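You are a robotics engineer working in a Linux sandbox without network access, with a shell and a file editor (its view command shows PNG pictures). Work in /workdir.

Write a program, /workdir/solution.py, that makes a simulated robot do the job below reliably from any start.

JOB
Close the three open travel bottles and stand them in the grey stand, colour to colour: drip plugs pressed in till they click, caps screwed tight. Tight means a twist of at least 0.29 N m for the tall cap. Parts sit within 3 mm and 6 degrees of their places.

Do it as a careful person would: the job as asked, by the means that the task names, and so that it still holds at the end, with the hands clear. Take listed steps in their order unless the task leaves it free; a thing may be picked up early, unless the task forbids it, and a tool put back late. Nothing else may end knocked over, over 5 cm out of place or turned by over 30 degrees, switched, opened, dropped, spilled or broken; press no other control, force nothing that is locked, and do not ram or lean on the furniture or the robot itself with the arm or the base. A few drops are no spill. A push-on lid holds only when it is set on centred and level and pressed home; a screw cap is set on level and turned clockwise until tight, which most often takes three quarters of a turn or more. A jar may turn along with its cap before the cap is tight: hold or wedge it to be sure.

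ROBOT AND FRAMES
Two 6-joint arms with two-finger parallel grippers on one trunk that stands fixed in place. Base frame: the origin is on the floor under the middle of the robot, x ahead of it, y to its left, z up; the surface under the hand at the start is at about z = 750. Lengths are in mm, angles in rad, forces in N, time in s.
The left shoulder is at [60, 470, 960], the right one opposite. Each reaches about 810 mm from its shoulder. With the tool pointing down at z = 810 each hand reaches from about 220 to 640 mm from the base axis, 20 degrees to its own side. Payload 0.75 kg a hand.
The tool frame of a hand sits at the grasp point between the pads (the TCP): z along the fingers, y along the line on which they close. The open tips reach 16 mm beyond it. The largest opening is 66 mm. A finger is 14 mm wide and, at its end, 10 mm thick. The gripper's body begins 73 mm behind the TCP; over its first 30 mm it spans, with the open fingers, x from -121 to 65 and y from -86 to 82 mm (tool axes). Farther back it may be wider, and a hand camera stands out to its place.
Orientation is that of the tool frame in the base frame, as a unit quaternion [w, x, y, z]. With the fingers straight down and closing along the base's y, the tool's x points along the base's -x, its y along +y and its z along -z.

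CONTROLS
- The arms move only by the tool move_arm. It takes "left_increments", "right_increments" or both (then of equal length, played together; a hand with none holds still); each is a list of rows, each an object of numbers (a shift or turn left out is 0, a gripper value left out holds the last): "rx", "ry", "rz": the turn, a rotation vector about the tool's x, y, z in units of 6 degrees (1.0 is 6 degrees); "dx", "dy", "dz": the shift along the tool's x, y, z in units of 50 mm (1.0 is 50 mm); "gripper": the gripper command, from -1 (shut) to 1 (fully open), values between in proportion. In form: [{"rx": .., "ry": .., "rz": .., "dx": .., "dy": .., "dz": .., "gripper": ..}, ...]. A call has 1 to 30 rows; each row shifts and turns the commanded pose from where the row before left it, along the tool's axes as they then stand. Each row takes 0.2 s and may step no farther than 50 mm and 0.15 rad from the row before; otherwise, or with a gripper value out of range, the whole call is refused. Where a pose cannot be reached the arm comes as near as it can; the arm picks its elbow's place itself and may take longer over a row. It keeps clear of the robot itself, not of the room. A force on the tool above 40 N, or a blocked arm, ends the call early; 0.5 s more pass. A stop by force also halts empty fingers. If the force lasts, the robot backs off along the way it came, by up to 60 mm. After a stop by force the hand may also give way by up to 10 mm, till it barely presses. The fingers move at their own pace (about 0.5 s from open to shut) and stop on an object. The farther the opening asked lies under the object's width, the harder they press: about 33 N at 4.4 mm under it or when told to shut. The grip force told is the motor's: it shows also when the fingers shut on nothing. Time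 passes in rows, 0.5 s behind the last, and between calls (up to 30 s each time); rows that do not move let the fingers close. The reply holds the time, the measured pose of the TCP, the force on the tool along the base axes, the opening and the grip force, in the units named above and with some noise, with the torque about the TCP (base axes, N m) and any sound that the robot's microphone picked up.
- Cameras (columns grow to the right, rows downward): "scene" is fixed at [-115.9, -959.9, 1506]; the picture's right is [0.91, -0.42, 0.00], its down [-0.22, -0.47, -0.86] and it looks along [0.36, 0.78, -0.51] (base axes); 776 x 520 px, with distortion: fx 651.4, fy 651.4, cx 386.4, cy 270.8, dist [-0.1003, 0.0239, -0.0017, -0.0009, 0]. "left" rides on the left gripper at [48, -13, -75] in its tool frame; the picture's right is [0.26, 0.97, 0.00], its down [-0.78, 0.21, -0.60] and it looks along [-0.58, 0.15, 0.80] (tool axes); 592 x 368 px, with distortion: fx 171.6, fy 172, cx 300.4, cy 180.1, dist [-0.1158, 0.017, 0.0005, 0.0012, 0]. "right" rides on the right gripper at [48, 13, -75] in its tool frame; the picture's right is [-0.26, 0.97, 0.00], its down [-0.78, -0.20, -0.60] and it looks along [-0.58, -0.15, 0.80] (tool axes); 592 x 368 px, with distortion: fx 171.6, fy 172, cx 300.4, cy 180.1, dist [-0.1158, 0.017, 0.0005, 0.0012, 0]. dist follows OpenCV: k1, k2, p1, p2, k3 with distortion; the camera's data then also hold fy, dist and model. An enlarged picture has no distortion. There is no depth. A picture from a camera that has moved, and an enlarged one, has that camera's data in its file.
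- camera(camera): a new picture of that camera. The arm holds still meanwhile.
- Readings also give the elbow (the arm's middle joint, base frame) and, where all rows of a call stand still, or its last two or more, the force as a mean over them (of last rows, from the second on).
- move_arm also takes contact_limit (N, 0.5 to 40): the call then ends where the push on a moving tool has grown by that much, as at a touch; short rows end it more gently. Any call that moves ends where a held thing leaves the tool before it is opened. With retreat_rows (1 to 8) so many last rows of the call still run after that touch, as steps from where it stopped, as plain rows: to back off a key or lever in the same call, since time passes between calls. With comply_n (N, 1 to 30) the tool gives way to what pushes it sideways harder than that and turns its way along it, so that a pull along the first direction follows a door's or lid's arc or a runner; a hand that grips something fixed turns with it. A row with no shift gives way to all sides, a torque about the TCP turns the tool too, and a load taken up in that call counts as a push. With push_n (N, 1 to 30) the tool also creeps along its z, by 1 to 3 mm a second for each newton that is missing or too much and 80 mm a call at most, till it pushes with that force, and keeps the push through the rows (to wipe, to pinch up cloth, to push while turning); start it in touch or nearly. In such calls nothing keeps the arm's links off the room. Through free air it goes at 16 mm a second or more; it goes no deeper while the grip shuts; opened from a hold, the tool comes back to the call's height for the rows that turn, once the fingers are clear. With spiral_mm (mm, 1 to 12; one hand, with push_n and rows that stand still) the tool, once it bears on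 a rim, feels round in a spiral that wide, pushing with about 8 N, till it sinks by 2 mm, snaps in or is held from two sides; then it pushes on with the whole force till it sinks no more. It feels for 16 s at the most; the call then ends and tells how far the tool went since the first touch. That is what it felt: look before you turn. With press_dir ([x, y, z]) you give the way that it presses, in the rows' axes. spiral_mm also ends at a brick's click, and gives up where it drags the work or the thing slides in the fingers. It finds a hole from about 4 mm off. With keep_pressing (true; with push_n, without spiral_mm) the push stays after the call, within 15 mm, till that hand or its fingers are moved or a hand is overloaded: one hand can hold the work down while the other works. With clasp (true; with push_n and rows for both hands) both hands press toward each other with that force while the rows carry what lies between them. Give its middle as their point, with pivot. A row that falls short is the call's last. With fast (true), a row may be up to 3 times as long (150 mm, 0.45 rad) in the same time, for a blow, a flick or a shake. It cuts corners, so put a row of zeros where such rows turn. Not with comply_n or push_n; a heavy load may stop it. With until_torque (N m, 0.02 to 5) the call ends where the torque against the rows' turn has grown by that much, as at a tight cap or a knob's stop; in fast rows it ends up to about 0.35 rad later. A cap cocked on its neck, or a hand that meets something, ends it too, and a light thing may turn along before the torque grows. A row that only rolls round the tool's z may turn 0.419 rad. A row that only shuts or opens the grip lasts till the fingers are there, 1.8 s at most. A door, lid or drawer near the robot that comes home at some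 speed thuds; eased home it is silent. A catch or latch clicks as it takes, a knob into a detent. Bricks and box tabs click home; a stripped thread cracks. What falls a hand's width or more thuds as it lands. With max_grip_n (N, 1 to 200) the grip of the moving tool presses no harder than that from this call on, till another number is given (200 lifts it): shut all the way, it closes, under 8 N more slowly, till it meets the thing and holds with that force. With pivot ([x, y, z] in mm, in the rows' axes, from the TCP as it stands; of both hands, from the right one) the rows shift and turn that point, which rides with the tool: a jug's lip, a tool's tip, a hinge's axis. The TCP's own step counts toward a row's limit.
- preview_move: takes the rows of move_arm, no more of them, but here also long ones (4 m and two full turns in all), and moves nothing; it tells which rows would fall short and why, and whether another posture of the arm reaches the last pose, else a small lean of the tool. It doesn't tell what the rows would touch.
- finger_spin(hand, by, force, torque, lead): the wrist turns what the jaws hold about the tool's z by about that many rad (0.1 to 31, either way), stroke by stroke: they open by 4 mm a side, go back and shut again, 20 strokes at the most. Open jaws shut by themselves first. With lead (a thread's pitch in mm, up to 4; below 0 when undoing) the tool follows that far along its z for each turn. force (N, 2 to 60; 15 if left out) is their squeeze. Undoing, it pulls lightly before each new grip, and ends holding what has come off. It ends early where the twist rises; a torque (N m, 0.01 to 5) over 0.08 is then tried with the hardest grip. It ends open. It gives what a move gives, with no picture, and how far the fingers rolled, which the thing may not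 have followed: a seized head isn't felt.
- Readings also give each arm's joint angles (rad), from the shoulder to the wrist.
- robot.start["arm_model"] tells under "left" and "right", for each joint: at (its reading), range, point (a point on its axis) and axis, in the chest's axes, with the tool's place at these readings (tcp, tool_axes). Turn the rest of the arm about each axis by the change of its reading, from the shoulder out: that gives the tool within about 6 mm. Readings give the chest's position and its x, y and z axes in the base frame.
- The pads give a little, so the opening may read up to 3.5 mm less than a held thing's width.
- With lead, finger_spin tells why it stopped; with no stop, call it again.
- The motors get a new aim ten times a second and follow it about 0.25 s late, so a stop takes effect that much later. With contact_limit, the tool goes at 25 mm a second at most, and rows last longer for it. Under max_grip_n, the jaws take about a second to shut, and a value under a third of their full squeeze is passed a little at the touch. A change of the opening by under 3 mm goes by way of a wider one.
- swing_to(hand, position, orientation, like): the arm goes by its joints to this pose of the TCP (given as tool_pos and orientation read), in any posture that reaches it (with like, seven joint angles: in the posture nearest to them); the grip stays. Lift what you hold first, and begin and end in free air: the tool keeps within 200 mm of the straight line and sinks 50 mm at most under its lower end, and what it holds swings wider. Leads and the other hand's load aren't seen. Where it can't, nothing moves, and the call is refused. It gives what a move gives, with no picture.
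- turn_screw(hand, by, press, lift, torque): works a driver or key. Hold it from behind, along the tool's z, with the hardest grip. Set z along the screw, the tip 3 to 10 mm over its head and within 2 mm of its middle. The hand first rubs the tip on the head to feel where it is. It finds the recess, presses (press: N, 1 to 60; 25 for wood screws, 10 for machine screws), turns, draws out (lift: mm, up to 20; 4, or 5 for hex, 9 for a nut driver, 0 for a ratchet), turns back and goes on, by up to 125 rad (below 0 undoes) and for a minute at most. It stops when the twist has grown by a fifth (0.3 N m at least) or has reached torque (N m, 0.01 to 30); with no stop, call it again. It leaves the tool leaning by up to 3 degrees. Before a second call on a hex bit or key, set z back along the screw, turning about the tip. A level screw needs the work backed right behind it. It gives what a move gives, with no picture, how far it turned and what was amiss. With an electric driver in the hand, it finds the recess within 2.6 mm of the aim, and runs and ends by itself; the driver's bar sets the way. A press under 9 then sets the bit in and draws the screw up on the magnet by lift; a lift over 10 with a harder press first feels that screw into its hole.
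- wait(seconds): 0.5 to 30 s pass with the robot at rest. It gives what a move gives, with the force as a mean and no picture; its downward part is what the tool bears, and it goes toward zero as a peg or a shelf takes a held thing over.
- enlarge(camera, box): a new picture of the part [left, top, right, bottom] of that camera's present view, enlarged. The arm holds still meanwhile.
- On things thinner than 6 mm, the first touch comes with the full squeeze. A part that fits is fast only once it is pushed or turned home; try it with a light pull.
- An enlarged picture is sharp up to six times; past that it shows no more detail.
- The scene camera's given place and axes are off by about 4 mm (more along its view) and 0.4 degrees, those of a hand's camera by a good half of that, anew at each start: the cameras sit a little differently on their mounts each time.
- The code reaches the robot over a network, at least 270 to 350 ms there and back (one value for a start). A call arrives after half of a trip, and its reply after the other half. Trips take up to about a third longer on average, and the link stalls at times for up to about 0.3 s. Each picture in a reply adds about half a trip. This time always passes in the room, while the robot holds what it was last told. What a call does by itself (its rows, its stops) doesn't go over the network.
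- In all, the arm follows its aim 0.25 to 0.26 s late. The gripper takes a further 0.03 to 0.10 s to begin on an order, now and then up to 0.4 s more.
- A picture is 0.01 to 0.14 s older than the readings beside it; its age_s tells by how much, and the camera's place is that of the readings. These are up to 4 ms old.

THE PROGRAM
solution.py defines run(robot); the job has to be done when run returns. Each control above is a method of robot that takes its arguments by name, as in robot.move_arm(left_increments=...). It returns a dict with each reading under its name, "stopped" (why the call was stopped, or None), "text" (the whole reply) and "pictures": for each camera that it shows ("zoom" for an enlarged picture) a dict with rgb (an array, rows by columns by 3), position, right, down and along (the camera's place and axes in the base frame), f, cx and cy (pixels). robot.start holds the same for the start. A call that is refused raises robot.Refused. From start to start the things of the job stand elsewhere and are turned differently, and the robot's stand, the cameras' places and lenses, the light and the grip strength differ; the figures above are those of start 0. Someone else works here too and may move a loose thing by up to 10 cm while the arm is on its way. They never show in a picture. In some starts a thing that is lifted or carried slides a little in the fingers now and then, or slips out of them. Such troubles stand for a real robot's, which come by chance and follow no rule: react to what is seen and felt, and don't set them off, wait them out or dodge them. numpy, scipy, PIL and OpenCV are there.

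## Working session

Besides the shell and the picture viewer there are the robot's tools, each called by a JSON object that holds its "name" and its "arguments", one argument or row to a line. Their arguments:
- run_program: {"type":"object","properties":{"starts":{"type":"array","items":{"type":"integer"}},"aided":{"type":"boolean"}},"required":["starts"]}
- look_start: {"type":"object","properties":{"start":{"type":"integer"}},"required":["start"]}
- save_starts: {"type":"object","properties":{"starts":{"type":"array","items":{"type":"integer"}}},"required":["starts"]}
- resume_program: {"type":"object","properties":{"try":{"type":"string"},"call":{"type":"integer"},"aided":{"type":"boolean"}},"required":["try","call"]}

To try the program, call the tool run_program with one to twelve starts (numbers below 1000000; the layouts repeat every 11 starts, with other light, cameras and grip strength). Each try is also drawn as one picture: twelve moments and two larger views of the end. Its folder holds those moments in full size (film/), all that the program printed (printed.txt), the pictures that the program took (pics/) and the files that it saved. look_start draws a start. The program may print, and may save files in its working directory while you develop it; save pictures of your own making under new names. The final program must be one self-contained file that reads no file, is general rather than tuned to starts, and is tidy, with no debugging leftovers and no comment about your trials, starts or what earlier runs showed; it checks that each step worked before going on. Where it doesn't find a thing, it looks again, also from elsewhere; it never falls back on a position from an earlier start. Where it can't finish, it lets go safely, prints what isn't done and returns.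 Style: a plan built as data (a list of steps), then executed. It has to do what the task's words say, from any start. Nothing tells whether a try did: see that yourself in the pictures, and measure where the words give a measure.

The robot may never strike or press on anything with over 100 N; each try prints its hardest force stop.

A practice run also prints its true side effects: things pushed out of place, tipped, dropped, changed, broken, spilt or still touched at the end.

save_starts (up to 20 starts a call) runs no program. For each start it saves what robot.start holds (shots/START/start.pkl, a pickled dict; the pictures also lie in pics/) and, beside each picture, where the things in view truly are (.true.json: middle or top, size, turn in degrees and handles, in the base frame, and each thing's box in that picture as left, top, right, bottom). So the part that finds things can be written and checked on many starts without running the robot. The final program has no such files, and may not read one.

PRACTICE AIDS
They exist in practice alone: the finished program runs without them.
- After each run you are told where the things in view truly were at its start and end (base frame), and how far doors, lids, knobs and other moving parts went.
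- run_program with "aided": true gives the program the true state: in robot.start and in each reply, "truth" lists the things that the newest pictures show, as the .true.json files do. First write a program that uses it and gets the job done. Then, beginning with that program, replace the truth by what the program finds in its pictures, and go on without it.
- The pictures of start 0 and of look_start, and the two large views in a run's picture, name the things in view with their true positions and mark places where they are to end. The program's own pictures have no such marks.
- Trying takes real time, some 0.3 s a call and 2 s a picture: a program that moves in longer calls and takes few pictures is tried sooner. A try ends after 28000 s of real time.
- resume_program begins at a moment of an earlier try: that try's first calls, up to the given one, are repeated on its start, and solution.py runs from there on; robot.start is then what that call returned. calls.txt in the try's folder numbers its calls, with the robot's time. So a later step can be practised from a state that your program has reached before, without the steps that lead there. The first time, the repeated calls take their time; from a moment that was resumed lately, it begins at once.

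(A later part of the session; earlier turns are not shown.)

```bash
cd /workdir/dev; cat p3*.py p4*.py
```

```text
# ---------------------------------------------------------------- one arm

FULL_OPENING = 66.0
JOINT_STIFFNESS = np.array([65.0, 235.0, 190.0, 25.0, 100.0, 25.0]) * 1000
JOINT_TOLERANCE = np.array([0.4, 0.4, 0.6, 1.5, 1.2, 3.0]) / 1000
ROWS_TILL_DRIFT = 200


class Arm:
    """One arm: its readings, the pose it was told, and the calibration that links them to the room."""

    def __init__(self, robot, side):
        self.robot, self.side = robot, side
        start = robot.start
        chest = frame(np.array(start["chest axes"]).T, start["chest position"])
        self.told = Chain(start["arm_model"][side], chest)
        self.true = Chain(start["arm_model"][side], chest)
        self.lens = View(start["pictures"][side])
        self.heard = ""
        self.read(start)
        self.told_mount = inverse(self.told.pose(self.joints)) @ self.lens.told
        self.mount = self.told_mount
        self.aim = self.joints.copy()
        self.way = np.zeros(6)
        self.trim = np.zeros((2, 6))
        self.sightings = []
        self.in_step, self.rows_played = False, 0
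        self.load = self.origin = self.retreat = None
        self.opening = FULL_OPENING
        self.rest = self.told.solve(frame(hand_axes(0), self.told.shoulder * [1, 1, 0] + [290, 0, 1030]))

    # readings

    def read(self, reply):
        self.reply = reply
        self.heard += str(reply.get("heard") or "")
        w, x, y, z = reply[f"{self.side}_orientation"]
        pose = frame(Rotation.from_quat([x, y, z, w]).as_matrix(), reply[f"{self.side}_tool_pos"])
        joints = np.array(reply[f"{self.side}_joint angles"])[Chain.JOINTS]
        self.joints = self.refined(joints, pose, 8e-4)
        self.width = reply[f"{self.side}_width"]
        self.force = np.array(reply[f"{self.side}_wrist_force"], float)
        self.moment = np.array(reply[f"{self.side}_moment"], float)

    def refined(self, joints, pose, turn_noise):
        weight = 1 / np.repeat([0.1, turn_noise], 3)
        slope = np.r_[self.told.jacobian(joints) * weight[:, None], np.eye(6) / 5e-4]
        error = np.r_[gap(self.told.pose(joints), pose) * weight, np.zeros(6)]
        return joints + np.linalg.lstsq(slope, error, rcond=None)[0]

    @property
    def pose(self):
        return self.true.pose(self.joints)

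    @property
    def carried(self):
        return self.load.moved(self.pose)

    def holds_load(self):
        return self.load is not None and abs(self.width - self.origin.grip.width) < 4

    def heard_click(self):
        return "snap" in self.heard or "click" in self.heard

    def heading_to(self, point):
        return bearing(point - self.true.shoulder)

    def distance_to(self, point):
        return norm((point - self.true.shoulder)[:2])

    def solve(self, pose):
        joints = self.true.solve(pose, 0.1)
        if joints is None:
            raise Setback(f"the {self.side} arm cannot reach {pose[:3, 3].round()}")
        return joints

    # pictures

    def look(self, points=None, margin=0.0):
        """A picture from the hand, enlarged to the points and so many millimetres around them."""
        self.lens.pose = self.pose @ self.mount
        view = take_picture(self.robot, self.side, self.lens, points, margin)
        view.joints = self.refined(self.joints, view.told @ inverse(self.told_mount), 2e-4)
        self.place(view)
        return view

    def place(self, view):
        view.tool = self.true.pose(view.joints)
        view.pose = view.tool @ self.mount

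    def sight_stand(self, view, stand):
        """Keep what a picture of the stand tells of the camera's true pose."""
        seen, score = spot_stand(view, stand.centre, 70)
        starts = [view.pose] * (len(self.sightings) > 2) + [stand_as_seen(stand, seen) @ view.pose] * (score > 0.3)
        fits = [fit_to_stand(view, stand, start, [30] * 3 + [0.1] * 3) for start in starts]
        pose, curvature, share = max(fits, key=lambda fit: fit[2], default=(None, None, 0))
        if share < 0.5:
            return False
        spread = np.linalg.inv(curvature + np.eye(6) * 1e-6) + np.diag([0.4] * 3 + [0.003] * 3) ** 2
        weight = np.linalg.cholesky(np.linalg.inv(spread)).T
        self.sightings.append((view.joints, pose, stand.centre, weight))
        return True

    def calibrate(self, mount_shift=None):
        """Fit the joints' zeros, the base and the camera's mount to the sightings of the stand."""
        prior = np.array([0.02] * 3 + [0.035] * 3 + [20, 20, 5, 0.015, 0.015, 0.05] + [2.5] * 3 + [0.005] * 3)
        expected = np.zeros(len(prior))
        if mount_shift is not None:
            expected[12:15], prior[12:15] = mount_shift, 0.3

        def adopt(x):
            self.true.zero = x[:6]
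            self.true.base = self.told.base @ nudge(x[6:12])
            self.mount = shifted(self.told_mount @ nudge(np.r_[0, 0, 0, x[15:]]), x[12:15])

        def misfit(scaled):
            adopt(expected + scaled * prior)
            errors = [scaled]
            for joints, pose, centre, weight in self.sightings:
                change = self.true.pose(joints) @ self.mount @ inverse(pose)
                errors.append(weight @ np.r_[carry(change, centre) - centre, turn_of(change)])
            return np.concatenate(errors)

        fit = least_squares(misfit, np.zeros(len(prior)), loss="soft_l1", f_scale=2.5)
        errors = np.linalg.norm(misfit(fit.x)[len(prior):].reshape(-1, 6), axis=1)
        if len(errors) > 4 and errors.max() > 6:
            del self.sightings[errors.argmax()]
            return self.calibrate(mount_shift)
        return errors

    # motion

    def lead(self, joints, way):
        """How far the aim has to lie ahead of each joint, against weight and friction."""
        elbow, wrist, tool = self.told.links(joints)
        outward = unit((wrist - self.told.shoulder) * [1, 1, 0])
        arm, fore, hand = ((b - a) @ outward for a, b in
                           ((self.told.shoulder, wrist), (elbow, wrist), (wrist, tool[:3, 3])))
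        sag = np.array([0, 0.039 * arm + 0.012 * hand, 0.036 * fore + 0.01 * hand, 0, 0.022 * hand, 0])
        drag = np.array([4.5, 2 + 0.56 * sag[1], 7.0, 2.0, 2.5, 5.5])
        trim = self.trim.mean(0) + way * (self.trim[0] - self.trim[1]) / 2
        return (way * drag - sag) / 1000 + trim

    def aims_for(self, path):
        """The aims that lead the joints along a path, with the slack taken up first."""
        aims, previous = [], self.joints
        for joints in path:
            step = joints - previous
            moving = abs(step) > JOINT_TOLERANCE
            way = np.where(moving, np.sign(step), self.way)
            if not aims and (way != self.way).any():
                slack = previous + self.lead(previous, np.where(way != self.way, 0.6 * way, way))
                aims.append(np.where(way != self.way, slack, self.aim))
            self.way, previous = way, np.where(moving, joints, previous)
            aims.append(joints + self.lead(joints, way))
        return aims

    def rows_for(self, aims):
        rows, pose = [], self.told.pose(self.aim)
        for aim in aims:
            target = self.told.pose(aim)
            step = gap(pose, target)
            count = int(max(norm(step[:3]) / 48, norm(step[3:]) / 0.147)) + 1
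            start = pose
            for k in range(1, count + 1):
                after = blend(start, target, k / count)
                local = inverse(pose) @ after
                values = np.r_[local[:3, 3] / 50, turn_of(local) / (6 * DEG)]
                rows.append(dict(zip(("dx", "dy", "dz", "rx", "ry", "rz"), map(float, values))))
                pose = after
            self.aim = aim
        return rows

    def send(self, rows, **options):
        """Play rows; a call that ends early leaves the told pose unknown."""
        self.rows_played += len(rows)
        for first in range(0, len(rows), 30):
            self.read(self.robot.move_arm(**{f"{self.side}_increments": rows[first:first + 30]}, **options))
            if self.reply["stopped"]:
                self.in_step = False
                return False
        return True

    def swing(self, joints):
        """Go by the joints, which makes the told pose known again. The robot refuses this close to things."""
        way = np.where(abs(joints - self.joints) > 2e-3, np.sign(joints - self.joints), 0)
        aim = joints + self.lead(joints, way)
        pose = self.told.pose(aim)
        x, y, z, w = Rotation.from_matrix(pose[:3, :3]).as_quat()
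        try:
            self.read(self.robot.swing_to(hand=self.side, position=pose[:3, 3].tolist(),
                                          orientation=[w, x, y, z], like=np.insert(aim, 2, 0).tolist()))
        except self.robot.Refused:
            return False
        self.aim, self.way, self.in_step, self.rows_played = aim, way, not self.reply["stopped"], 0
        if not self.in_step:
            raise Setback(f"the {self.side} arm was stopped: {self.reply['stopped']}")
        return True

    def follow(self, path, learn=0.5, push=0.0):
        """Follow joints, pushing down with a force; in free air, learn from the error that is left."""
        if not self.in_step and not self.swing(self.joints):
            self.way, self.in_step, self.rows_played = np.zeros(6), True, ROWS_TILL_DRIFT
            self.aim = self.joints + self.lead(self.joints, self.way)
        moving = abs(path[-1] - self.joints) > JOINT_TOLERANCE
        aims = np.array(self.aims_for(path)) - self.told.jacobian(path[-1])[2] * push / JOINT_STIFFNESS
        if not self.send(self.rows_for(aims)):
            raise Setback(f"the {self.side} arm was stopped: {self.reply['stopped']}")
        error = np.clip(path[-1] - self.joints, -0.005, 0.005) * moving
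        self.trim = np.clip(self.trim + learn * error * [self.way > 0, self.way < 0], -0.012, 0.012)

    def line(self, pose, speed=120.0):
        """The joint path of a straight move, eased at both ends."""
        here = self.pose
        step = gap(here, pose)
        count = int(max(norm(step[:3]) / speed, norm(step[3:]) / 0.55) / 0.2 * 1.25) + 2
        shares = np.arange(1, count + 1) / count
        shares = shares - np.sin(2 * np.pi * shares) / (2 * np.pi) * 0.35
        return [self.solve(blend(here, pose, share)) for share in shares]

    def go(self, pose, speed=120.0, learn=0.5):
        self.follow(self.line(pose, speed), learn)

    def inch(self, pose, point, learn=0.6):
        """A small step that brings a point of the tool exactly to where the pose has it.

        The big joints have wide slack, so where they would have to turn back the wrist stands in.
        """
        joints = self.solve(pose)
        slope = self.true.jacobian(joints)
        slope = np.r_[slope[:3] + np.cross(slope[3:].T, pose[:3, :3] @ point).T, slope[3:] * 25]
        back = (joints - self.joints) * self.way < 0
        for held in ([0] + [k for k in (1, 2) if back[k]], [0]):
            change = np.zeros(6)
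            change[held] = (self.joints - joints)[held]
            change[change == 0] = np.linalg.lstsq(slope[:, change == 0], -slope @ change, rcond=None)[0]
            error = slope @ change
            if abs(change).max() < 0.04 and norm(error[:3]) < 0.2 and norm(error[3:]) < 0.5:
                joints, self.way[0] = joints + change, 0
                break
        self.follow([(self.joints + joints) / 2, joints], learn)

    def glide(self, leg):
        """Follow joints, eased at both ends."""
        shares = np.linspace(0, 1, int(len(leg) * 0.8) + 3)[1:]
        places = (shares - np.sin(2 * np.pi * shares) / (2 * np.pi) * 0.3) * (len(leg) - 1)
        if len(leg) > 1:
            self.follow(np.array([np.interp(places, np.arange(len(leg)), q) for q in leg.T]).T)

    def run_leg(self, leg):
        """Follow a leg of a route and tell whether that worked; a straight wrist is best passed by a swing."""
        leg = np.array(leg)
        straight = np.flatnonzero(abs(leg[:, 4]) < 0.3)
        if len(straight):
            first, last = max(straight[0] - 1, 0), min(straight[-1] + 1, len(leg) - 1)
            self.glide(leg[:first + 1])
            leg = leg[last if self.swing(leg[last]) else first:]
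        self.glide(leg)
        if abs(self.joints - leg[-1]).max() > 0.06 or self.rows_played > ROWS_TILL_DRIFT:
            self.swing(leg[-1])
        leeway = 0.2 if abs(leg[-1, 4]) > 0.2 else 1.0
        miss = gap(self.pose, self.true.pose(leg[-1]))
        return abs(self.joints - leg[-1]).max() < leeway and norm(miss[:3]) < 25 and norm(miss[3:]) < 0.15

    def relax(self):
        """Stop pushing and twisting, so that the hand stays put when it lets go."""
        if self.in_step:
            self.way = np.zeros(6)
            self.send(self.rows_for([self.joints + self.lead(self.joints, self.way)] * 2))

    def open(self, opening):
        self.opening = opening
        self.send([{"gripper": 2 * opening / FULL_OPENING - 1}])

    def shut(self):
        self.send([{"gripper": -1.0}, {}])


def take_picture(robot, camera, lens, points=None, margin=0.0):
    if points is not None:
        around = np.r_[np.eye(3), -np.eye(3)] * margin
        pixels = lens.project(np.reshape(points, (-1, 1, 3)) + around).reshape(-1, 2)
        low, high = pixels.min(0), pixels.max(0)
        half = np.maximum((high - low) / 2, lens.size / 12)
        middle = np.clip((low + high) / 2, np.minimum(half, lens.size / 2),
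                         np.maximum(lens.size - half, lens.size / 2))
        box = np.r_[np.maximum(middle - half, 0), np.minimum(middle + half, lens.size)]
        if (half < 0.42 * lens.size).all():
            reply = robot.enlarge(camera=camera, box=[int(round(v)) for v in box])
            return View(reply["pictures"]["zoom"])
    return View(robot.camera(camera=camera)["pictures"][camera])


# ---------------------------------------------------------------- moving clear of things

def segment_distance(points, a, b):
    share = np.clip((points - a) @ (b - a) / ((b - a) @ (b - a)), 0, 1)
    return np.linalg.norm(points - a - share[:, None] * (b - a), axis=1)


def body_points(arm, joints, opening):
    """Points over the gripper and along the forearm."""
    elbow, wrist, tool = arm.true.links(joints)
    forearm = wrist + np.outer(np.linspace(0, 0.7, 5), elbow - wrist) - UP * 35
    return np.r_[carry(tool, Hand(arm.side, round(opening)).skin), forearm]


def gap_to_arm(points, arm, joints, opening):
    """The least distance of points from an arm in a posture."""
    elbow, wrist, tool = arm.true.links(joints)
    near = points[segment_distance(points, wrist, tool[:3, 3]) < 170]
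    least = Hand(arm.side, round(opening)).distance(tool, near).min() if len(near) else 45.0
    return min(least, segment_distance(points, wrist, elbow).min() - 45,
               segment_distance(points, elbow, arm.true.shoulder).min() - 55)


def reach_for(arm, pose):
    """Joints for a pose, drawn in toward the shoulder as far as the arm's length demands."""
    inward = -level(arm.heading_to(pose[:3, 3]))
    for back in range(0, 130, 10):
        joints = arm.true.solve(shifted(pose, inward * back), 0.35)
        if joints is not None:
            return joints
    return None


def steady(path, most=0.35):
    """Whether a path of joints is complete and without jumps."""
    return all(q is not None for q in path) and abs(np.diff(path, axis=0)).max() < most


def joint_leg(arm, start, end):
    count = int(max(abs(end - start).max() / 0.1,
                    norm(gap(arm.true.pose(start), arm.true.pose(end))[:3]) / 22)) + 1
    return [start + (end - start) * share for share in np.linspace(0, 1, count + 1)]


def straight_leg(arm, start, end):
    first, last = arm.true.pose(start), arm.true.pose(end)
    step = gap(first, last)
    count = int(max(norm(step[3:]) / 0.1, norm(step[:3]) / 22)) + 1
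    leg = [start] + [arm.true.solve(blend(first, last, (k + 1) / count), 0.1) for k in range(count)]
    return leg if steady(leg) and abs(np.array(leg)[:, 4]).min() > 0.25 else None


class Mover:
    """Finds and follows ways for the arms through the room."""

    def __init__(self, arms, room):
        self.arms, self.room = arms, room

    def other(self, arm):
        return self.arms[SIDES[1 - SIDES.index(arm.side)]]

    def clearance(self, arm, joints, opening, load=None, alone=False):
        """Room left around an arm and its load, which is a part posed in the tool's frame."""
        points = body_points(arm, joints, opening)
        if load is not None:
            points = np.r_[points, carry(arm.true.pose(joints), load.points())]
        least = self.room.clearance(points)
        if alone:
            return least
        other = self.other(arm)
        return min(least, gap_to_arm(points, other, other.joints, other.width) - 3)

    def route(self, arm, start, goal, opening, load=None, alone=False, lowest=0):
        """Legs of joints from one posture to another, as low as is safe, or None."""
        ends = [self.clearance(arm, q, opening, load, alone=alone) for q in (start, goal)]
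        spots = [arm.true.pose(q)[:3, 3] for q in (start, goal)]
        most_tilt = load and max(load.moved(arm.true.pose(q)).tilt for q in (start, goal)) + 10 * DEG

        def safe(joints):
            pose = arm.true.pose(joints)
            need = min([14.0] + [end - 1 + 0.15 * norm(pose[:3, 3] - spot) for end, spot in zip(ends, spots)])
            spills = load is not None and load.kind == "bottle" and load.moved(pose).tilt > most_tilt
            return not spills and self.clearance(arm, joints, opening, load, alone=alone) >= need

        def leg(a, b):
            for option in (straight_leg(arm, a, b), joint_leg(arm, a, b)):
                if option is not None and all(safe(q) for q in option[1:]):
                    return option
            return None

        def raised(joints, height):
            pose = arm.true.pose(joints)
            return joints if pose[2, 3] > height - 5 else reach_for(arm, shifted(pose, UP * (height - pose[2, 3])))

        heights = [(z, []) for z in (0, 870, 900, 930, 960, 1000, 1040)] + [(940, [arm.rest]), (1020, [arm.rest])]
        for detour in ([raised(start, z), *via, raised(goal, z)] for z, via in heights if z >= lowest):
            if any(q is None for q in detour):
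                continue
            stops, legs = [start, *detour, goal], []
            for a, b in zip(stops, stops[1:]):
                if abs(a - b).max() > 1e-6:
                    legs.append(leg(a, b))
                    if legs[-1] is None:
                        break
            else:
                return legs
        return None

    def travel(self, arm, goal, opening=None):
        width = arm.width if opening is None else max(opening, arm.width)
        for lowest in (0, 950, 1010):
            legs = self.route(arm, arm.joints, goal, width, arm.load, lowest=lowest)
            if legs is not None and all(arm.run_leg(leg) for leg in legs):
                break
        else:
            raise Setback(f"the {arm.side} arm has no clear way")
        if opening is not None and abs(opening - arm.width) > 3:
            arm.open(opening)

    def rest(self, arm):
        """Send an arm to its resting place, after the other one if that is in its way."""
        if abs(arm.joints - arm.rest).max() > 0.05:
            if self.route(arm, arm.joints, arm.rest, arm.width, arm.load) is None:
                self.travel(self.other(arm), self.other(arm).rest)
            self.travel(arm, arm.rest)
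```

```bash
cd /workdir/dev; cat p5*.py
```

```text
# ---------------------------------------------------------------- looking at the table

# Poses for seeing the stand: out and sideways from it, height, lean and roll (degrees).
STAND_VIEWS = ((0, 0, 1000, 0, 0), (20, 0, 930, 0, -60), (20, 0, 930, 0, 60), (-60, 100, 950, 0, 30),
               (-60, -100, 950, 0, -30), (-50, 0, 925, 40, 0), (-130, 0, 950, 65, 0),
               (-110, -30, 925, 55, 25), (-30, 0, 950, 35, 155), (-60, 30, 960, 30, -150))
# Poses for seeing the table: out and aside from the stand's middle, height, lean and heading inward.
TABLE_VIEWS = ((-90, 190, 1090, 15, 0), (20, 260, 1020, 5, 25), (-60, 130, 1000, 22, -15), (90, 200, 1060, -8, 60))


class Eyes:
    """Calibrates the cameras on the stand and finds the parts."""

    def __init__(self, robot, arms):
        self.robot, self.arms = robot, arms
        self.scene = View(robot.start["pictures"]["scene"])
        self.scene_fix, self.scene_aimed = np.eye(4), False
        self.room = self.mover = None

    def from_scene(self, points=None, margin=0.0):
        view = take_picture(self.robot, "scene", self.scene, points, margin)
        view.pose = self.scene_fix @ view.told
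        return view

    # the stand

    def find_stand(self):
        """Spot the stand from the hands' resting places or else from farther in."""
        ahead = np.array([420.0, 0.0, STAND_Z])
        for inward in (0, 200, 330):
            for arm in self.arms.values():
                spot = arm.told.pose(arm.rest)[:3, 3]
                spot[1] -= np.sign(spot[1]) * inward
                arm.swing(arm.solve(frame(hand_axes(arm.heading_to(spot)), spot)))
            for look in (lambda: self.from_scene([ahead], 260), *(arm.look for arm in self.arms.values())):
                view = look()
                stand, score = spot_stand(view, ahead, 260)
                if score > 0.4:
                    stand = settle_stand(view, stand)
                    self.room = Room(stand, [arm.true for arm in self.arms.values()])
                    self.mover = Mover(self.arms, self.room)
                    return
        raise Setback("the stand is not in sight")

    def holes(self):
        return [self.room.stand.hole(colour) for colour in COLOURS]

    def calibrate(self, arm):
        """Tie an arm's readings and its camera to the stand and to its own fingers."""
        stand = self.room.stand
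        self.mover.rest(self.mover.other(arm))
        arm.sightings, shifts = [], []
        arm.open(36)
        for out, aside, height, lean, roll in STAND_VIEWS:
            radius = min(arm.distance_to(stand.centre) + out, 530 + 200 * np.sin(lean * DEG))
            heading = arm.heading_to(stand.centre) + aside / radius
            spot = np.r_[(arm.true.shoulder + level(heading) * radius)[:2], height]
            joints = arm.true.solve(frame(hand_axes(heading, lean * DEG, roll * DEG * arm.true.sign), spot))
            if joints is None or self.mover.clearance(arm, joints, FULL_OPENING) < 5:
                continue
            self.mover.travel(arm, joints)
            if arm.width < 50:
                view = arm.look(carry(arm.pose, [[0, -28, TIP_Z], [0, 28, TIP_Z], [0, 0, -15]]), 8)
                view.pose = view.tool @ arm.told_mount
                shifts += [shift for shift in [fit_fingers(view, arm.width)] if shift is not None]
                if len(shifts) == 2:
                    arm.open(FULL_OPENING)
            if arm.sight_stand(arm.look(self.holes(), 32 if arm.sightings else 60), stand):
                arm.calibrate(np.mean(shifts, 0) if shifts else None)
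        arm.open(FULL_OPENING)
        if len(arm.sightings) < 5:
            raise Setback(f"the {arm.side} hand's camera does not make out the stand")

    def aim_scene(self):
        stand = self.room.stand
        view = self.from_scene(self.holes(), 60)
        seen, score = spot_stand(view, stand.centre, 60)
        if score > 0.4:
            start = stand_as_seen(stand, settle_stand(view, seen)) @ view.pose
            pose, _, share = fit_to_stand(view, stand, start, [4] * 3 + [0.005] * 3)
            if share > 0.6:
                self.scene_fix, self.scene_aimed = pose @ inverse(view.told), True
                self.scene.pose = self.scene_fix @ self.scene.told

    # finding parts

    def covers(self, view, arm, part=None):
        """Outlines of the fingers, and of whatever else is known to lie in front of a part."""
        solids, others = [], list(self.room.parts.values())
        if arm is not None:
            fingers = finger_solids(arm.width) + finger_solids(arm.width, FINGER_ROOT)
            solids += [carry(view.tool, finger) for finger in fingers]
            others += [arm.load.moved(view.tool)] if arm.load else []
        for other in others if part else ():
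            toward, offset = colour_middle(part) - view.eye, colour_middle(other) - view.eye
            if other.key != part.key and norm(offset) < norm(toward) and angle_between(offset, toward) < 0.7:
                solids += opaque_solids(other)
        return [hull_of(view, solid) for solid in solids]

    def take_posts(self, which):
        """Bring both hands to a pair of places from which they overlook the table."""
        out, aside, height, lean, heading = TABLE_VIEWS[which % len(TABLE_VIEWS)]
        for arm, way in zip(self.arms.values(), (1, -1)):
            spot = self.room.stand.centre * [1, 1, 0] + [out, way * aside, height]
            joints = reach_for(arm, frame(hand_axes(-way * heading * DEG, lean * DEG), spot))
            if joints is not None and self.mover.route(arm, arm.joints, joints, FULL_OPENING) is not None:
                self.mover.travel(arm, joints, FULL_OPENING)

    def all_cameras(self, point, margin):
        """Enlarged pictures of a point from every camera that faces it."""
        sights = []
        for arm in self.arms.values():
            arm.lens.pose = arm.pose @ arm.mount
            if arm.lens.shows(arm.lens.project(point), 4):
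                view = arm.look(point, margin)
                sights.append(Sight(view, self.covers(view, arm), 1.5))
        if self.scene.shows(self.scene.project(point), 4):
            sights.append(Sight(self.from_scene(point, margin), [], 3.5))
        return sights

    def overview(self):
        corners = [self.room.stand.centre + [x, y, -20] for x in (-130, 270) for y in (-380, 380)]
        views = [(arm.look(), arm) for arm in self.arms.values()] + [(self.from_scene(corners, 20), None)]
        return [(Sight(view, self.covers(view, arm)), arm) for view, arm in views]

    def search(self, wanted):
        """Look for parts, given by kind and colour, from post after post till all are found."""
        room, wanted, unsure = self.room, set(wanted), []
        for key in wanted:
            room.parts.pop(key, None)
        begun, room.surveyed = room.surveyed, room.surveyed and all(kind != "bottle" for kind, _ in wanted)
        for post in range(len(TABLE_VIEWS) + 1):
            self.take_posts(post)
            if not self.scene_aimed:
                self.aim_scene()
            overview = [sight for sight, _ in self.overview()]
            for colour in COLOURS:
                kinds = [kind for kind, its_colour in wanted if its_colour == colour]
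                found = self.search_table(colour, kinds, overview, post > 0)
                found += [self.search_seat(kind, colour) for kind in kinds
                          if begun and kind not in [part.kind for part, _ in found]]
                for part, sights in filter(None, found):
                    if not self.adopt(part, sights):
                        unsure.append(part.key)
            wanted -= set(room.parts)
            if not wanted:
                break
        room.surveyed = True
        for key in unsure:
            self.look_at_end(room.parts[key])

    def search_table(self, colour, kinds, overview, also_fallen):
        """The best match for each kind among the patches of a colour, with its pictures."""
        best = {}
        groups = ((804, [k for k in kinds if k == "bottle"]),
                  (765, [k for k in kinds if k != "bottle" or also_fallen]))
        for height, group in groups:
            shape = "bottle" if height > 785 else "cap"
            for spot in colour_spots(overview, shape, colour, self.room.stand, height)[:7] if group else []:
                sure = [part for score, part, _ in best.values() if score > 0.75]
                if set(group) <= {part.kind for part in sure}:
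                    break
                if any(p.colour == colour and p.distance(spot[None])[0] < 3
                       for p in [*self.room.parts.values(), *sure]):
                    continue
                sights = self.all_cameras(spot, 32)
                if len(sights) > 1:
                    part, score = recognise(group, colour, spot, self.room.level_at(spot), sights)
                    if score > max(0.55, best.get(part.kind, (0,))[0]):
                        best[part.kind] = (score, part, sights)
        return [(part, sights) for _, part, sights in best.values()]

    def search_seat(self, kind, colour):
        """A part that is in or on its place, or a bottle in any hole, with its pictures; or None."""
        seats = [self.room.seat(kind, colour)]
        if kind == "bottle":
            seats += [seats[0].shifted(hole - self.room.hole(colour)) for hole in self.holes()
                      if norm(hole - self.room.hole(colour)) > 1]
        for seat in seats:
            sights = self.all_cameras(colour_middle(seat), 36)
            for rise in (0, 8, 18) if len(sights) > 1 else ():
                part = fit_part(seat.shifted(UP * rise), sights, [4, 4, 4, 0.2, 0.2, 0.1], (6, 4, 2.5, 1.5, 1),
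                                closed=colour in self.room.plugged)
                if agreement(sights) > 0.6:
                    return part, sights
        return None

    def adopt(self, part, sights):
        """Note a part that was found; tells whether it is clear which way round it lies."""
        verdicts = {is_right_way_round(sight, part) for sight in sights} - {None} if part.kind == "cap" else {True}
        if verdicts == {False}:
            part = part.turned_over()
        self.room.note(self.room.at_rest(part))
        return len(verdicts) == 1 or part.tilt < 40 * DEG

    def look_at_end(self, cap):
        """Go and see which end of a lying cap is the open one."""
        for off, end, swing, arm in itertools.product((0, 20, -20, 35, -35), (0, 180), (0, 35, -35), self.arms.values()):
            toward = bearing(cap.axis) + (end + off) * DEG
            axes = hand_axes(toward + swing * DEG, 28 * DEG)
            eye = cap.middle + 180 * unit(UP - level(toward))
            joints = arm.true.solve(frame(axes, eye - axes @ arm.mount[:3, 3]), 0.35)
            if joints is None or self.mover.clearance(arm, joints, FULL_OPENING, alone=True) < 12:
                continue
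            self.mover.rest(self.mover.other(arm))
            self.mover.travel(arm, joints, FULL_OPENING)
            seen, sight = self.fit_from(arm, cap)
            verdict = seen and is_right_way_round(sight, seen)
            if verdict is not None:
                return self.room.note(seen if verdict else seen.turned_over())

    def review(self):
        """Search again for the loose parts that are no longer where they were."""
        overview, gone = self.overview(), []
        for part in filter(self.room.is_loose, self.room.parts.values()):
            verdicts = {Sight(s.view, self.covers(s.view, arm, part)).shows(part) for s, arm in overview}
            if verdicts - {None} == {False}:
                gone.append(part.key)
        if gone:
            self.search(gone)

    # close looks

    def fit_from(self, arm, part, reach=9, sway=0.05, depth=1.5):
        """A part as a hand's camera shows it now (None if it is not there), and the picture."""
        view = arm.look(part.points(), 6 + reach)
        sight = Sight(view, self.covers(view, arm, part))
        closed = self.room.is_closed(part)
        sway = 0.01 if part.kind == "bottle" else sway
        fits = []
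        for guess in (part, slid_into_place(part, [sight], reach)):
            fitted = fit_part(guess, [sight], [4, 4, depth, sway, sway, 0.15], closed=closed)
            fits.append((sight.share, fitted))
            if sight.share > 0.85:
                break
        sight.share, fitted = max(fits, key=lambda fit: fit[0])
        return fitted if sight.share > 0.5 and sight.shows(fitted) is not False else None, sight

    def confirm(self, arm, part, *leeway):
        seen, sight = self.fit_from(arm, part, *leeway)
        if seen is None:
            self.room.forget(part)
            raise Setback(f"{part} is not where it was")
        if part.kind == "cap" and self.room.is_loose(part) and is_right_way_round(sight, seen) is False:
            self.room.note(self.room.at_rest(seen.turned_over()))
            raise Setback(f"{part} has its opening at the other end")
        self.room.note(self.room.at_rest(seen))
        return seen

    def check_load(self, arm):
        """See how the held part sits in the fingers."""
        view = arm.look(arm.carried.points(), 8)
        sight, axes = Sight(view, self.covers(view, arm)), view.tool[:3, :3]
        pads = frame(np.eye(3), PADS)
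        fits = []
        for slide, tip in ((0, 0), (6, 0), (0, 15), (0, -15), (12, 0), (0, 30), (0, -30)):
            guess = arm.load.moved(view.tool @ pads @ frame(rot_y(tip * DEG), np.zeros(3)) @ inverse(pads))
            fitted = fit_part(guess.shifted(-UP * slide), [sight], [2.5, 0.6, 2.5, 0.01, 0.08, 0.01],
                              basis=axes, closed=guess.colour in self.room.plugged)
            fits.append((sight.share - 0.02 * len(fits), fitted))
            if sight.share > 0.8:
                break
        share, fitted = max(fits, key=lambda fit: fit[0])
        if share > 0.5:
            arm.load = fitted.moved(inverse(view.tool))

    def is_lifted(self, arm, bottle):
        """Whether a bottle has come up with the plug that the hand holds."""
        view = arm.look(bottle.points(), 15)
        sight, shares = Sight(view, self.covers(view, arm, bottle)), []
        for rise in (0, 8, 12, 16):
            fit_part(bottle.shifted(UP * rise), [sight], [1.5, 1.5, 1.5, 0.02, 0.02, 0.01], closed=True)
            shares.append(sight.share)
        return max(shares[1:]) > max(shares[0], 0.4) + 0.15

    def plain_share(self, arm, tool, points):
        """How many of the points the camera of a loaded hand would see from a pose."""
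        view = copy.copy(arm.lens)
        view.tool, view.pose = tool, tool @ arm.mount
        covers = self.covers(view, arm) + [hull_of(view, solid) for solid in opaque_solids(arm.load.moved(tool))]
        return uncovered(view, view.project(points), covers).mean()

    def find_seat(self, arm, kind, colour):
        """The place for the held part, as the hand's camera shows what it is to sit in or on."""
        room = self.room
        if kind == "bottle":
            view = arm.look(self.holes(), 28)
            pose, _, share = fit_to_stand(view, room.stand, view.pose, [3, 3, 0.3, 1e-4, 1e-4, 0.02])
            if share > 0.15:
                room.stand = moved_stand(room.stand, view.pose @ inverse(pose))
            return room.seat(kind, colour)
        below = room.seat("bottle" if kind == "plug" else "plug", colour)
        from_above = unit(carry(arm.pose, arm.mount[:3, 3]) - colour_middle(below))[2] > 0.65
        below = self.confirm(arm, below, 4, 0.01, 0.2 if from_above else 3)
        return Part(kind, colour, upright(np.r_[below.middle[:2], HOLE_FLOOR_Z + SEAT_HEIGHT[kind]]))
```

```bash
cd /workdir/dev; cat p6*.py
```

```text
# ---------------------------------------------------------------- choosing grips

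LEAST_GAP = 4.0
LIFT = {"bottle": 42.0, "plug": 34.0, "cap": 42.0}
SLANTS = {"bottle": (0, 15, 30, 45, 55, 64, 72), "plug": (0, 15, 30, 42, 52, 66, 72, 78, 90, 105, 117, 135, 155),
          "cap": (0, 15, 30, 45, 60, 75, 90, 110, 135, 160)}
MOST_FITTING_SLANT = {"bottle": 75 * DEG, "plug": 55 * DEG, "cap": 80 * DEG}
RELEASE_LEAN = 23 * DEG
STROKE_STEP = 15 * DEG
NOZZLE_WIDTH, FLANGE_WIDTH = 11.4, 21.0


@dataclass(eq=False)
class Grip:
    """A hold on a part: the tool's slant to the part's axis and its pose in the part's frame."""
    slant: float
    pose: np.ndarray
    opening: float
    width: float

    def on(self, part, turn):
        """The tool's pose when this grip is taken from a side, counted from the lower side."""
        axes = rot_z(bearing(part.axis)) @ rot_y(part.tilt) if part.tilt > 0.2 else turn_onto(UP, part.axis)
        return frame(axes @ rot_z(turn), part.foot) @ self.pose


def grip_at(height, bite, slant, opening, width, flipped=False):
    axes = hand_axes(0, slant, np.pi * flipped)
    return Grip(slant, frame(axes, UP * height - axes @ [TIP_X, 0, TIP_Z - bite]), opening, width)


@lru_cache(None)
def grips_for(kind):
    """The grips for a kind of part, but for those from which the camera would miss a bottle's band."""
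    grips = []
    for degrees, flipped in itertools.product(SLANTS[kind], (False, True)):
        slant = degrees * DEG
        if kind == "bottle":
            measures = (56, 8 + 5 * np.sin(slant), slant, 52, 34)
        elif kind == "cap":
            measures = (21, 8, slant, 46, 27.6)
        elif slant < MOST_FITTING_SLANT["plug"]:
            measures = (10.7 + 4 * np.cos(slant) + 7.3 * np.sin(slant), 4, slant, 28, NOZZLE_WIDTH)
        else:
            measures = (8.8, 5, slant, 38, FLANGE_WIDTH)
        if not flipped or degrees > (60 if kind == "bottle" else 0):
            grips.append(grip_at(*measures, flipped))
    return grips


HOLDING_GRIPS = (grip_at(42, 13, 74 * DEG, 50, 34), grip_at(38, 13, 68 * DEG, 50, 34))
TURNING_GRIPS = tuple(grip_at(23, 7, slant * DEG, 44, 27.6) for slant in (0, 10, 20, 30, 40))


def backed_off(tool, part):
    """The pose from which the open fingers close in on a part, and to which they return."""
    depth = TIP_Z - carry(inverse(tool), part.points())[:, 2].min()
    return shifted(tool, UP * 8 - tool[:3, 2] * (depth + 12))


def aligned(tool, part, target):
    """The tool's pose that takes a part along to a target's place and axis with the least turn."""
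    turn = turn_onto(part.axis, target.axis)
    return frame(turn @ tool[:3, :3], target.middle + turn @ (tool[:3, 3] - part.middle))


def lies_nose_down(part):
    return part.kind == "plug" and part.tilt > 90 * DEG


def strain(path):
    """How awkward postures are: a stretched elbow, a straight wrist, a hand rolled far."""
    _, _, elbow, swivel, wrist, roll = abs(np.array(path)).T
    return (2 * max(0, 0.9 - elbow.min()) + 4 * max(0, 0.45 - wrist.min())
            + 0.2 * swivel.max() ** 2 + 0.07 * roll.max() ** 2)


@dataclass(eq=False)
class Reach:
    """One arm's grip on a part in one pose, the pose above it, and the loose parts in its way."""
    arm: Arm
    grip: Grip
    part: Part
    tool: np.ndarray
    above: np.ndarray
    joints: np.ndarray
    cost: float
    points: np.ndarray = None
    blockers: tuple = ()


@dataclass(eq=False)
class Move:
    """Two reaches that belong together: both ends of a carry, or the holding and the turning hand."""
    first: Reach
    second: Reach
    cost: float
    sweep: float = 0.0

    @property
    def blockers(self):
        return self.first.blockers + self.second.blockers


@lru_cache(None)
def hands_gap(side, holding, turning, steps):
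    """The room between the two hands on one bottle, with one turned by so many steps from the other."""
    other = SIDES[1 - SIDES.index(side)]
    tool = frame(rot_z(steps * STROKE_STEP), UP * (SEAT_HEIGHT["cap"] - THREAD_DEPTH)) @ turning.pose
    return Hand(side, 36).distance(holding.pose, carry(tool, Hand(other, turning.opening).skin)).min()


class Planner:
    """Works out which arm takes a part by which grip, and where a part can be put down meanwhile."""

    BLOCKER_COST, STOPOVER_COST, FAILURE_COST = 5.0, 2.0, 0.6

    def __init__(self, mover):
        self.mover, self.arms, self.room = mover, mover.arms, mover.room
        self.failures = Counter()

    def reach(self, arm, grip, part, turn, lift=0.0):
        """A reach, not yet checked for room, if the arm can close in, back off and lift."""
        tool = grip.on(part, turn)
        if tool[2, 2] > (-0.2 if self.room.is_loose(part) else 0.05) or abs(tool[2, 1]) > 0.45:
            return None
        path, poses = [], [shifted(tool, UP * lift)] * (lift > 0) + [backed_off(tool, part), tool]
        for pose in poses:
            path.append(arm.true.solve(pose, 0.3))
            if path[-1] is None:
                return None
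        wrist = np.array(path)[:, 4]
        if abs(np.diff(path, axis=0)).max() > 0.9 or (wrist.min() < 0.13 and wrist.max() > -0.13):
            return None
        return Reach(arm, grip, part, tool, poses[0], path[0], strain(path) + 2 * tool[2, 1] ** 2
                     + self.FAILURE_COST * self.failures[arm, grip, part.key])

    def has_room(self, reach, poses):
        """Add what the things around cost to a reach; the fingertips may all but touch the table."""
        skin = Hand(reach.arm.side, reach.grip.opening).skin
        reach.points = np.concatenate([carry(pose, skin) for pose in poses])
        tips = np.tile(skin[:, 2] > TIP_Z - 10, len(poses))
        if self.room.fixed_clearance(reach.points + np.outer(tips, UP * 5)) < LEAST_GAP:
            return False
        gaps = self.room.gaps(reach.points + np.outer(tips, UP * 3))
        reach.blockers = tuple(part for part, space in gaps.items() if space < LEAST_GAP)
        reach.cost += self.BLOCKER_COST * len(reach.blockers) + sum(
            (12 - space) / 8 for space in gaps.values() if LEAST_GAP <= space < 12)
        return all(map(self.room.is_loose, reach.blockers))

    def reaches(self, choices, most_slant=np.pi, least_slant=0.0):
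        """The best reach for a part in any of these poses, for each arm and grip that has one."""
        best, kind = {}, choices[0].kind
        grips = [grip for grip in grips_for(kind) if least_slant <= grip.slant < most_slant]
        for key in itertools.product(self.arms.values(), grips):
            found = [self.reach(*key, part, turn, LIFT[kind])
                     for part in choices for turn in np.arange(24) * STROKE_STEP]
            for reach in sorted(filter(None, found), key=lambda reach: reach.cost):
                if key in best and reach.cost >= best[key].cost:
                    break
                back = backed_off(reach.tool, reach.part)
                poses = [reach.above, reach.tool, blend(reach.tool, back, 0.5), back]
                if self.has_room(reach, poses) and (key not in best or reach.cost < best[key].cost):
                    best[key] = reach
        return best

    def link(self, here, there):
        """The cheapest move with one grip for both ends and a way between them, or None."""
        moves = []
        for first, second in ((here[key], there[key]) for key in here if key in there):
            lean = max(angle_between(reach.tool[:3, 2], -UP) for reach in (first, second))
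            wrist_flips = first.joints[4] * second.joints[4] < 0
            moves.append(Move(first, second, first.cost + second.cost + (lean / 0.95) ** 2 + wrist_flips))
        for move in sorted(moves, key=lambda move: move.cost)[:8]:
            first, load = move.first, move.first.part.moved(inverse(move.first.tool))
            if move.blockers or self.mover.route(first.arm, first.joints, move.second.joints,
                                                 first.grip.width, load, alone=True) is not None:
                return move
        return None

    def free_spots(self, part, keep_clear=np.zeros((0, 3))):
        """Level spots away from other things, handy for the arms and not far from the part."""
        room, rated = self.room, []
        low = keep_clear[keep_clear[:, 2] < BOARD_Z + part.length + 25]
        for along, sideways in itertools.product(range(-260, 261, 20), range(-190, 131, 20)):
            spot = room.stand.centre + rot_z(room.stand.heading) @ [along, sideways, 0]
            spot[2] = room.level_at(spot)
            space = min([90] + [norm((other.middle - spot)[:2]) for other in room.parts.values()])
            if (space > 55 and norm(spot - part.middle) > 35 and spot[0] > 300 and room.is_flat(spot, 24)
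                    and room.fixed_clearance(spot + circle(12) * 30 + UP * 12) > 5
                    and not (np.linalg.norm((low - spot)[:, :2], axis=1) < 34).any()):
                stretch = min(arm.distance_to(spot) for arm in self.arms.values())
                rated.append((norm(spot - part.middle) / 400 + max(0, stretch - 480) / 50 - space / 60, spot))
        spots = []
        for _, spot in sorted(rated, key=lambda pair: pair[0]):
            if all(norm(spot - other) > 70 for other in spots):
                spots.append(spot)
        return spots

    def stopovers(self, part, spots):
        """Poses in which a part could be left on free spots: standing, or lying with its top toward an arm."""
        for spot in () if lies_nose_down(part) else spots[:5]:
            yield resting(*part.key, spot, spot[2])
        for turn, spot in itertools.product((180, 130, 230, 80, 280), spots[:3]) if part.tilt > 45 * DEG else ():
            heading = min(self.arms.values(), key=lambda arm: arm.distance_to(spot)).heading_to(spot)
            yield resting(*part.key, spot, spot[2], LYING_TILT[part.kind], heading + turn * DEG)

    def goals(self, part, spots):
        """Reaches for a part's seat; a lying plug is first stood on the table, where it rights itself."""
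        if lies_nose_down(part):
            return self.reaches([resting(*part.key, spot, spot[2], RELEASE_LEAN, bearing(way))
                                 for spot in spots[:4] for way in circle(12)], 80 * DEG, 60 * DEG)
        return self.reaches([self.room.seat(*part.key)], MOST_FITTING_SLANT[part.kind])

    def toward_seat(self, part):
        """The move that takes a part to its seat, or to a spot from which that is easier."""
        with self.room.without(part):
            spots = self.free_spots(part)
            here, there = self.reaches([part]), self.goals(part, spots)
            best = self.link(here, there)
            least = best.cost if best else np.inf
            for stop in self.stopovers(part, spots) if least > 3.5 else ():
                via = self.reaches([stop])
                first = self.link(here, via)
                second = first and self.link(via, there)
                if second and first.cost + second.cost + self.STOPOVER_COST < least:
                    best, least = first, first.cost + second.cost + self.STOPOVER_COST
                    if second.cost < 3 and first.second.cost < 1.5:
                        break
        if best is None:
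            raise Setback(f"no grip brings {part} to its place")
        return best

    def regrip(self, part):
        """The easiest reach from above for a part where it is."""
        with self.room.without(part):
            found = self.reaches([part], MOST_FITTING_SLANT[part.kind]).values()
        if not any(not reach.blockers for reach in found):
            raise Setback(f"no grip reaches {part}")
        return min((reach for reach in found if not reach.blockers), key=lambda reach: reach.cost + reach.grip.slant)

    def aside(self, part, keep_clear):
        """A move that takes a part out of the way of the points."""
        with self.room.without(part):
            here, moves = self.reaches([part]), []
            for stop in self.stopovers(part, self.free_spots(part, keep_clear)):
                moves += filter(None, [self.link(here, self.reaches([stop]))])
                if len(moves) > 2:
                    break
        if not moves:
            raise Setback(f"{part} is in the way and cannot be moved")
        return min(moves, key=lambda move: move.cost)

    def parking(self, arm):
        """A reach that leaves an arm's load on a free spot, posed as it was before it was taken."""
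        grip, part = arm.origin.grip, arm.origin.part
        for spot in self.free_spots(arm.carried)[:8]:
            stops = [resting(*part.key, spot, spot[2], part.tilt, bearing(way)) for way in circle(8)]
            reach = self.reaches(stops, grip.slant + DEG, grip.slant).get((arm, grip))
            if reach and not reach.blockers and (
                    self.mover.route(arm, arm.joints, reach.joints, arm.width, arm.load) is not None):
                return reach
        raise Setback(f"there is no place to put {part} down")

    def around(self, arm, grip, part):
        """The reaches with room for a grip on a standing part, by their number of steps round it."""
        with self.room.without(part):
            found = {k: self.reach(arm, grip, part, k * STROKE_STEP) for k in range(24)}
            return {k: reach for k, reach in found.items()
                    if reach and self.has_room(reach, [reach.above, blend(reach.above, reach.tool, 0.5), reach.tool])}

    def screwing(self, bottle, cap):
        """One hand's hold on the bottle and the other's clockwise stroke on the cap."""
        moves = []
        for holder in self.arms.values():
            worker = self.mover.other(holder)
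            holds = [item for grip in HOLDING_GRIPS for item in self.around(holder, grip, bottle.stood_up()).items()]
            for turns in (self.around(worker, grip, cap.stood_up()) for grip in TURNING_GRIPS):
                for (side, hold), start in itertools.product(holds, turns):
                    stroke, space = [], 18.0
                    while len(stroke) < 7 and (start - len(stroke)) % 24 in turns:
                        turn = turns[(start - len(stroke)) % 24]
                        space = min(space, hands_gap(holder.side, hold.grip, turn.grip, (start - len(stroke) - side) % 24))
                        stroke.append(turn)
                        if len(stroke) > 2 and space > 7:
                            sweep = (len(stroke) - 1) * STROKE_STEP
                            cost = hold.cost + max(t.cost for t in stroke) + turn.grip.slant * 2 + 2 / sweep - space / 7
                            moves.append((Move(hold, stroke[0], cost, sweep), stroke[:]))
        for move, stroke in sorted(moves, key=lambda pair: pair[0].cost):
            holder, worker = move.first.arm, move.second.arm
            path, held = [worker.solve(turn.tool) for turn in stroke], holder.solve(move.first.tool)
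            if steady(path, 0.6) and all(gap_to_arm(body_points(worker, q, 44), holder, held, 36) > 6 for q in path):
                return move
        raise Setback(f"the two hands find no room together at {bottle}")
```

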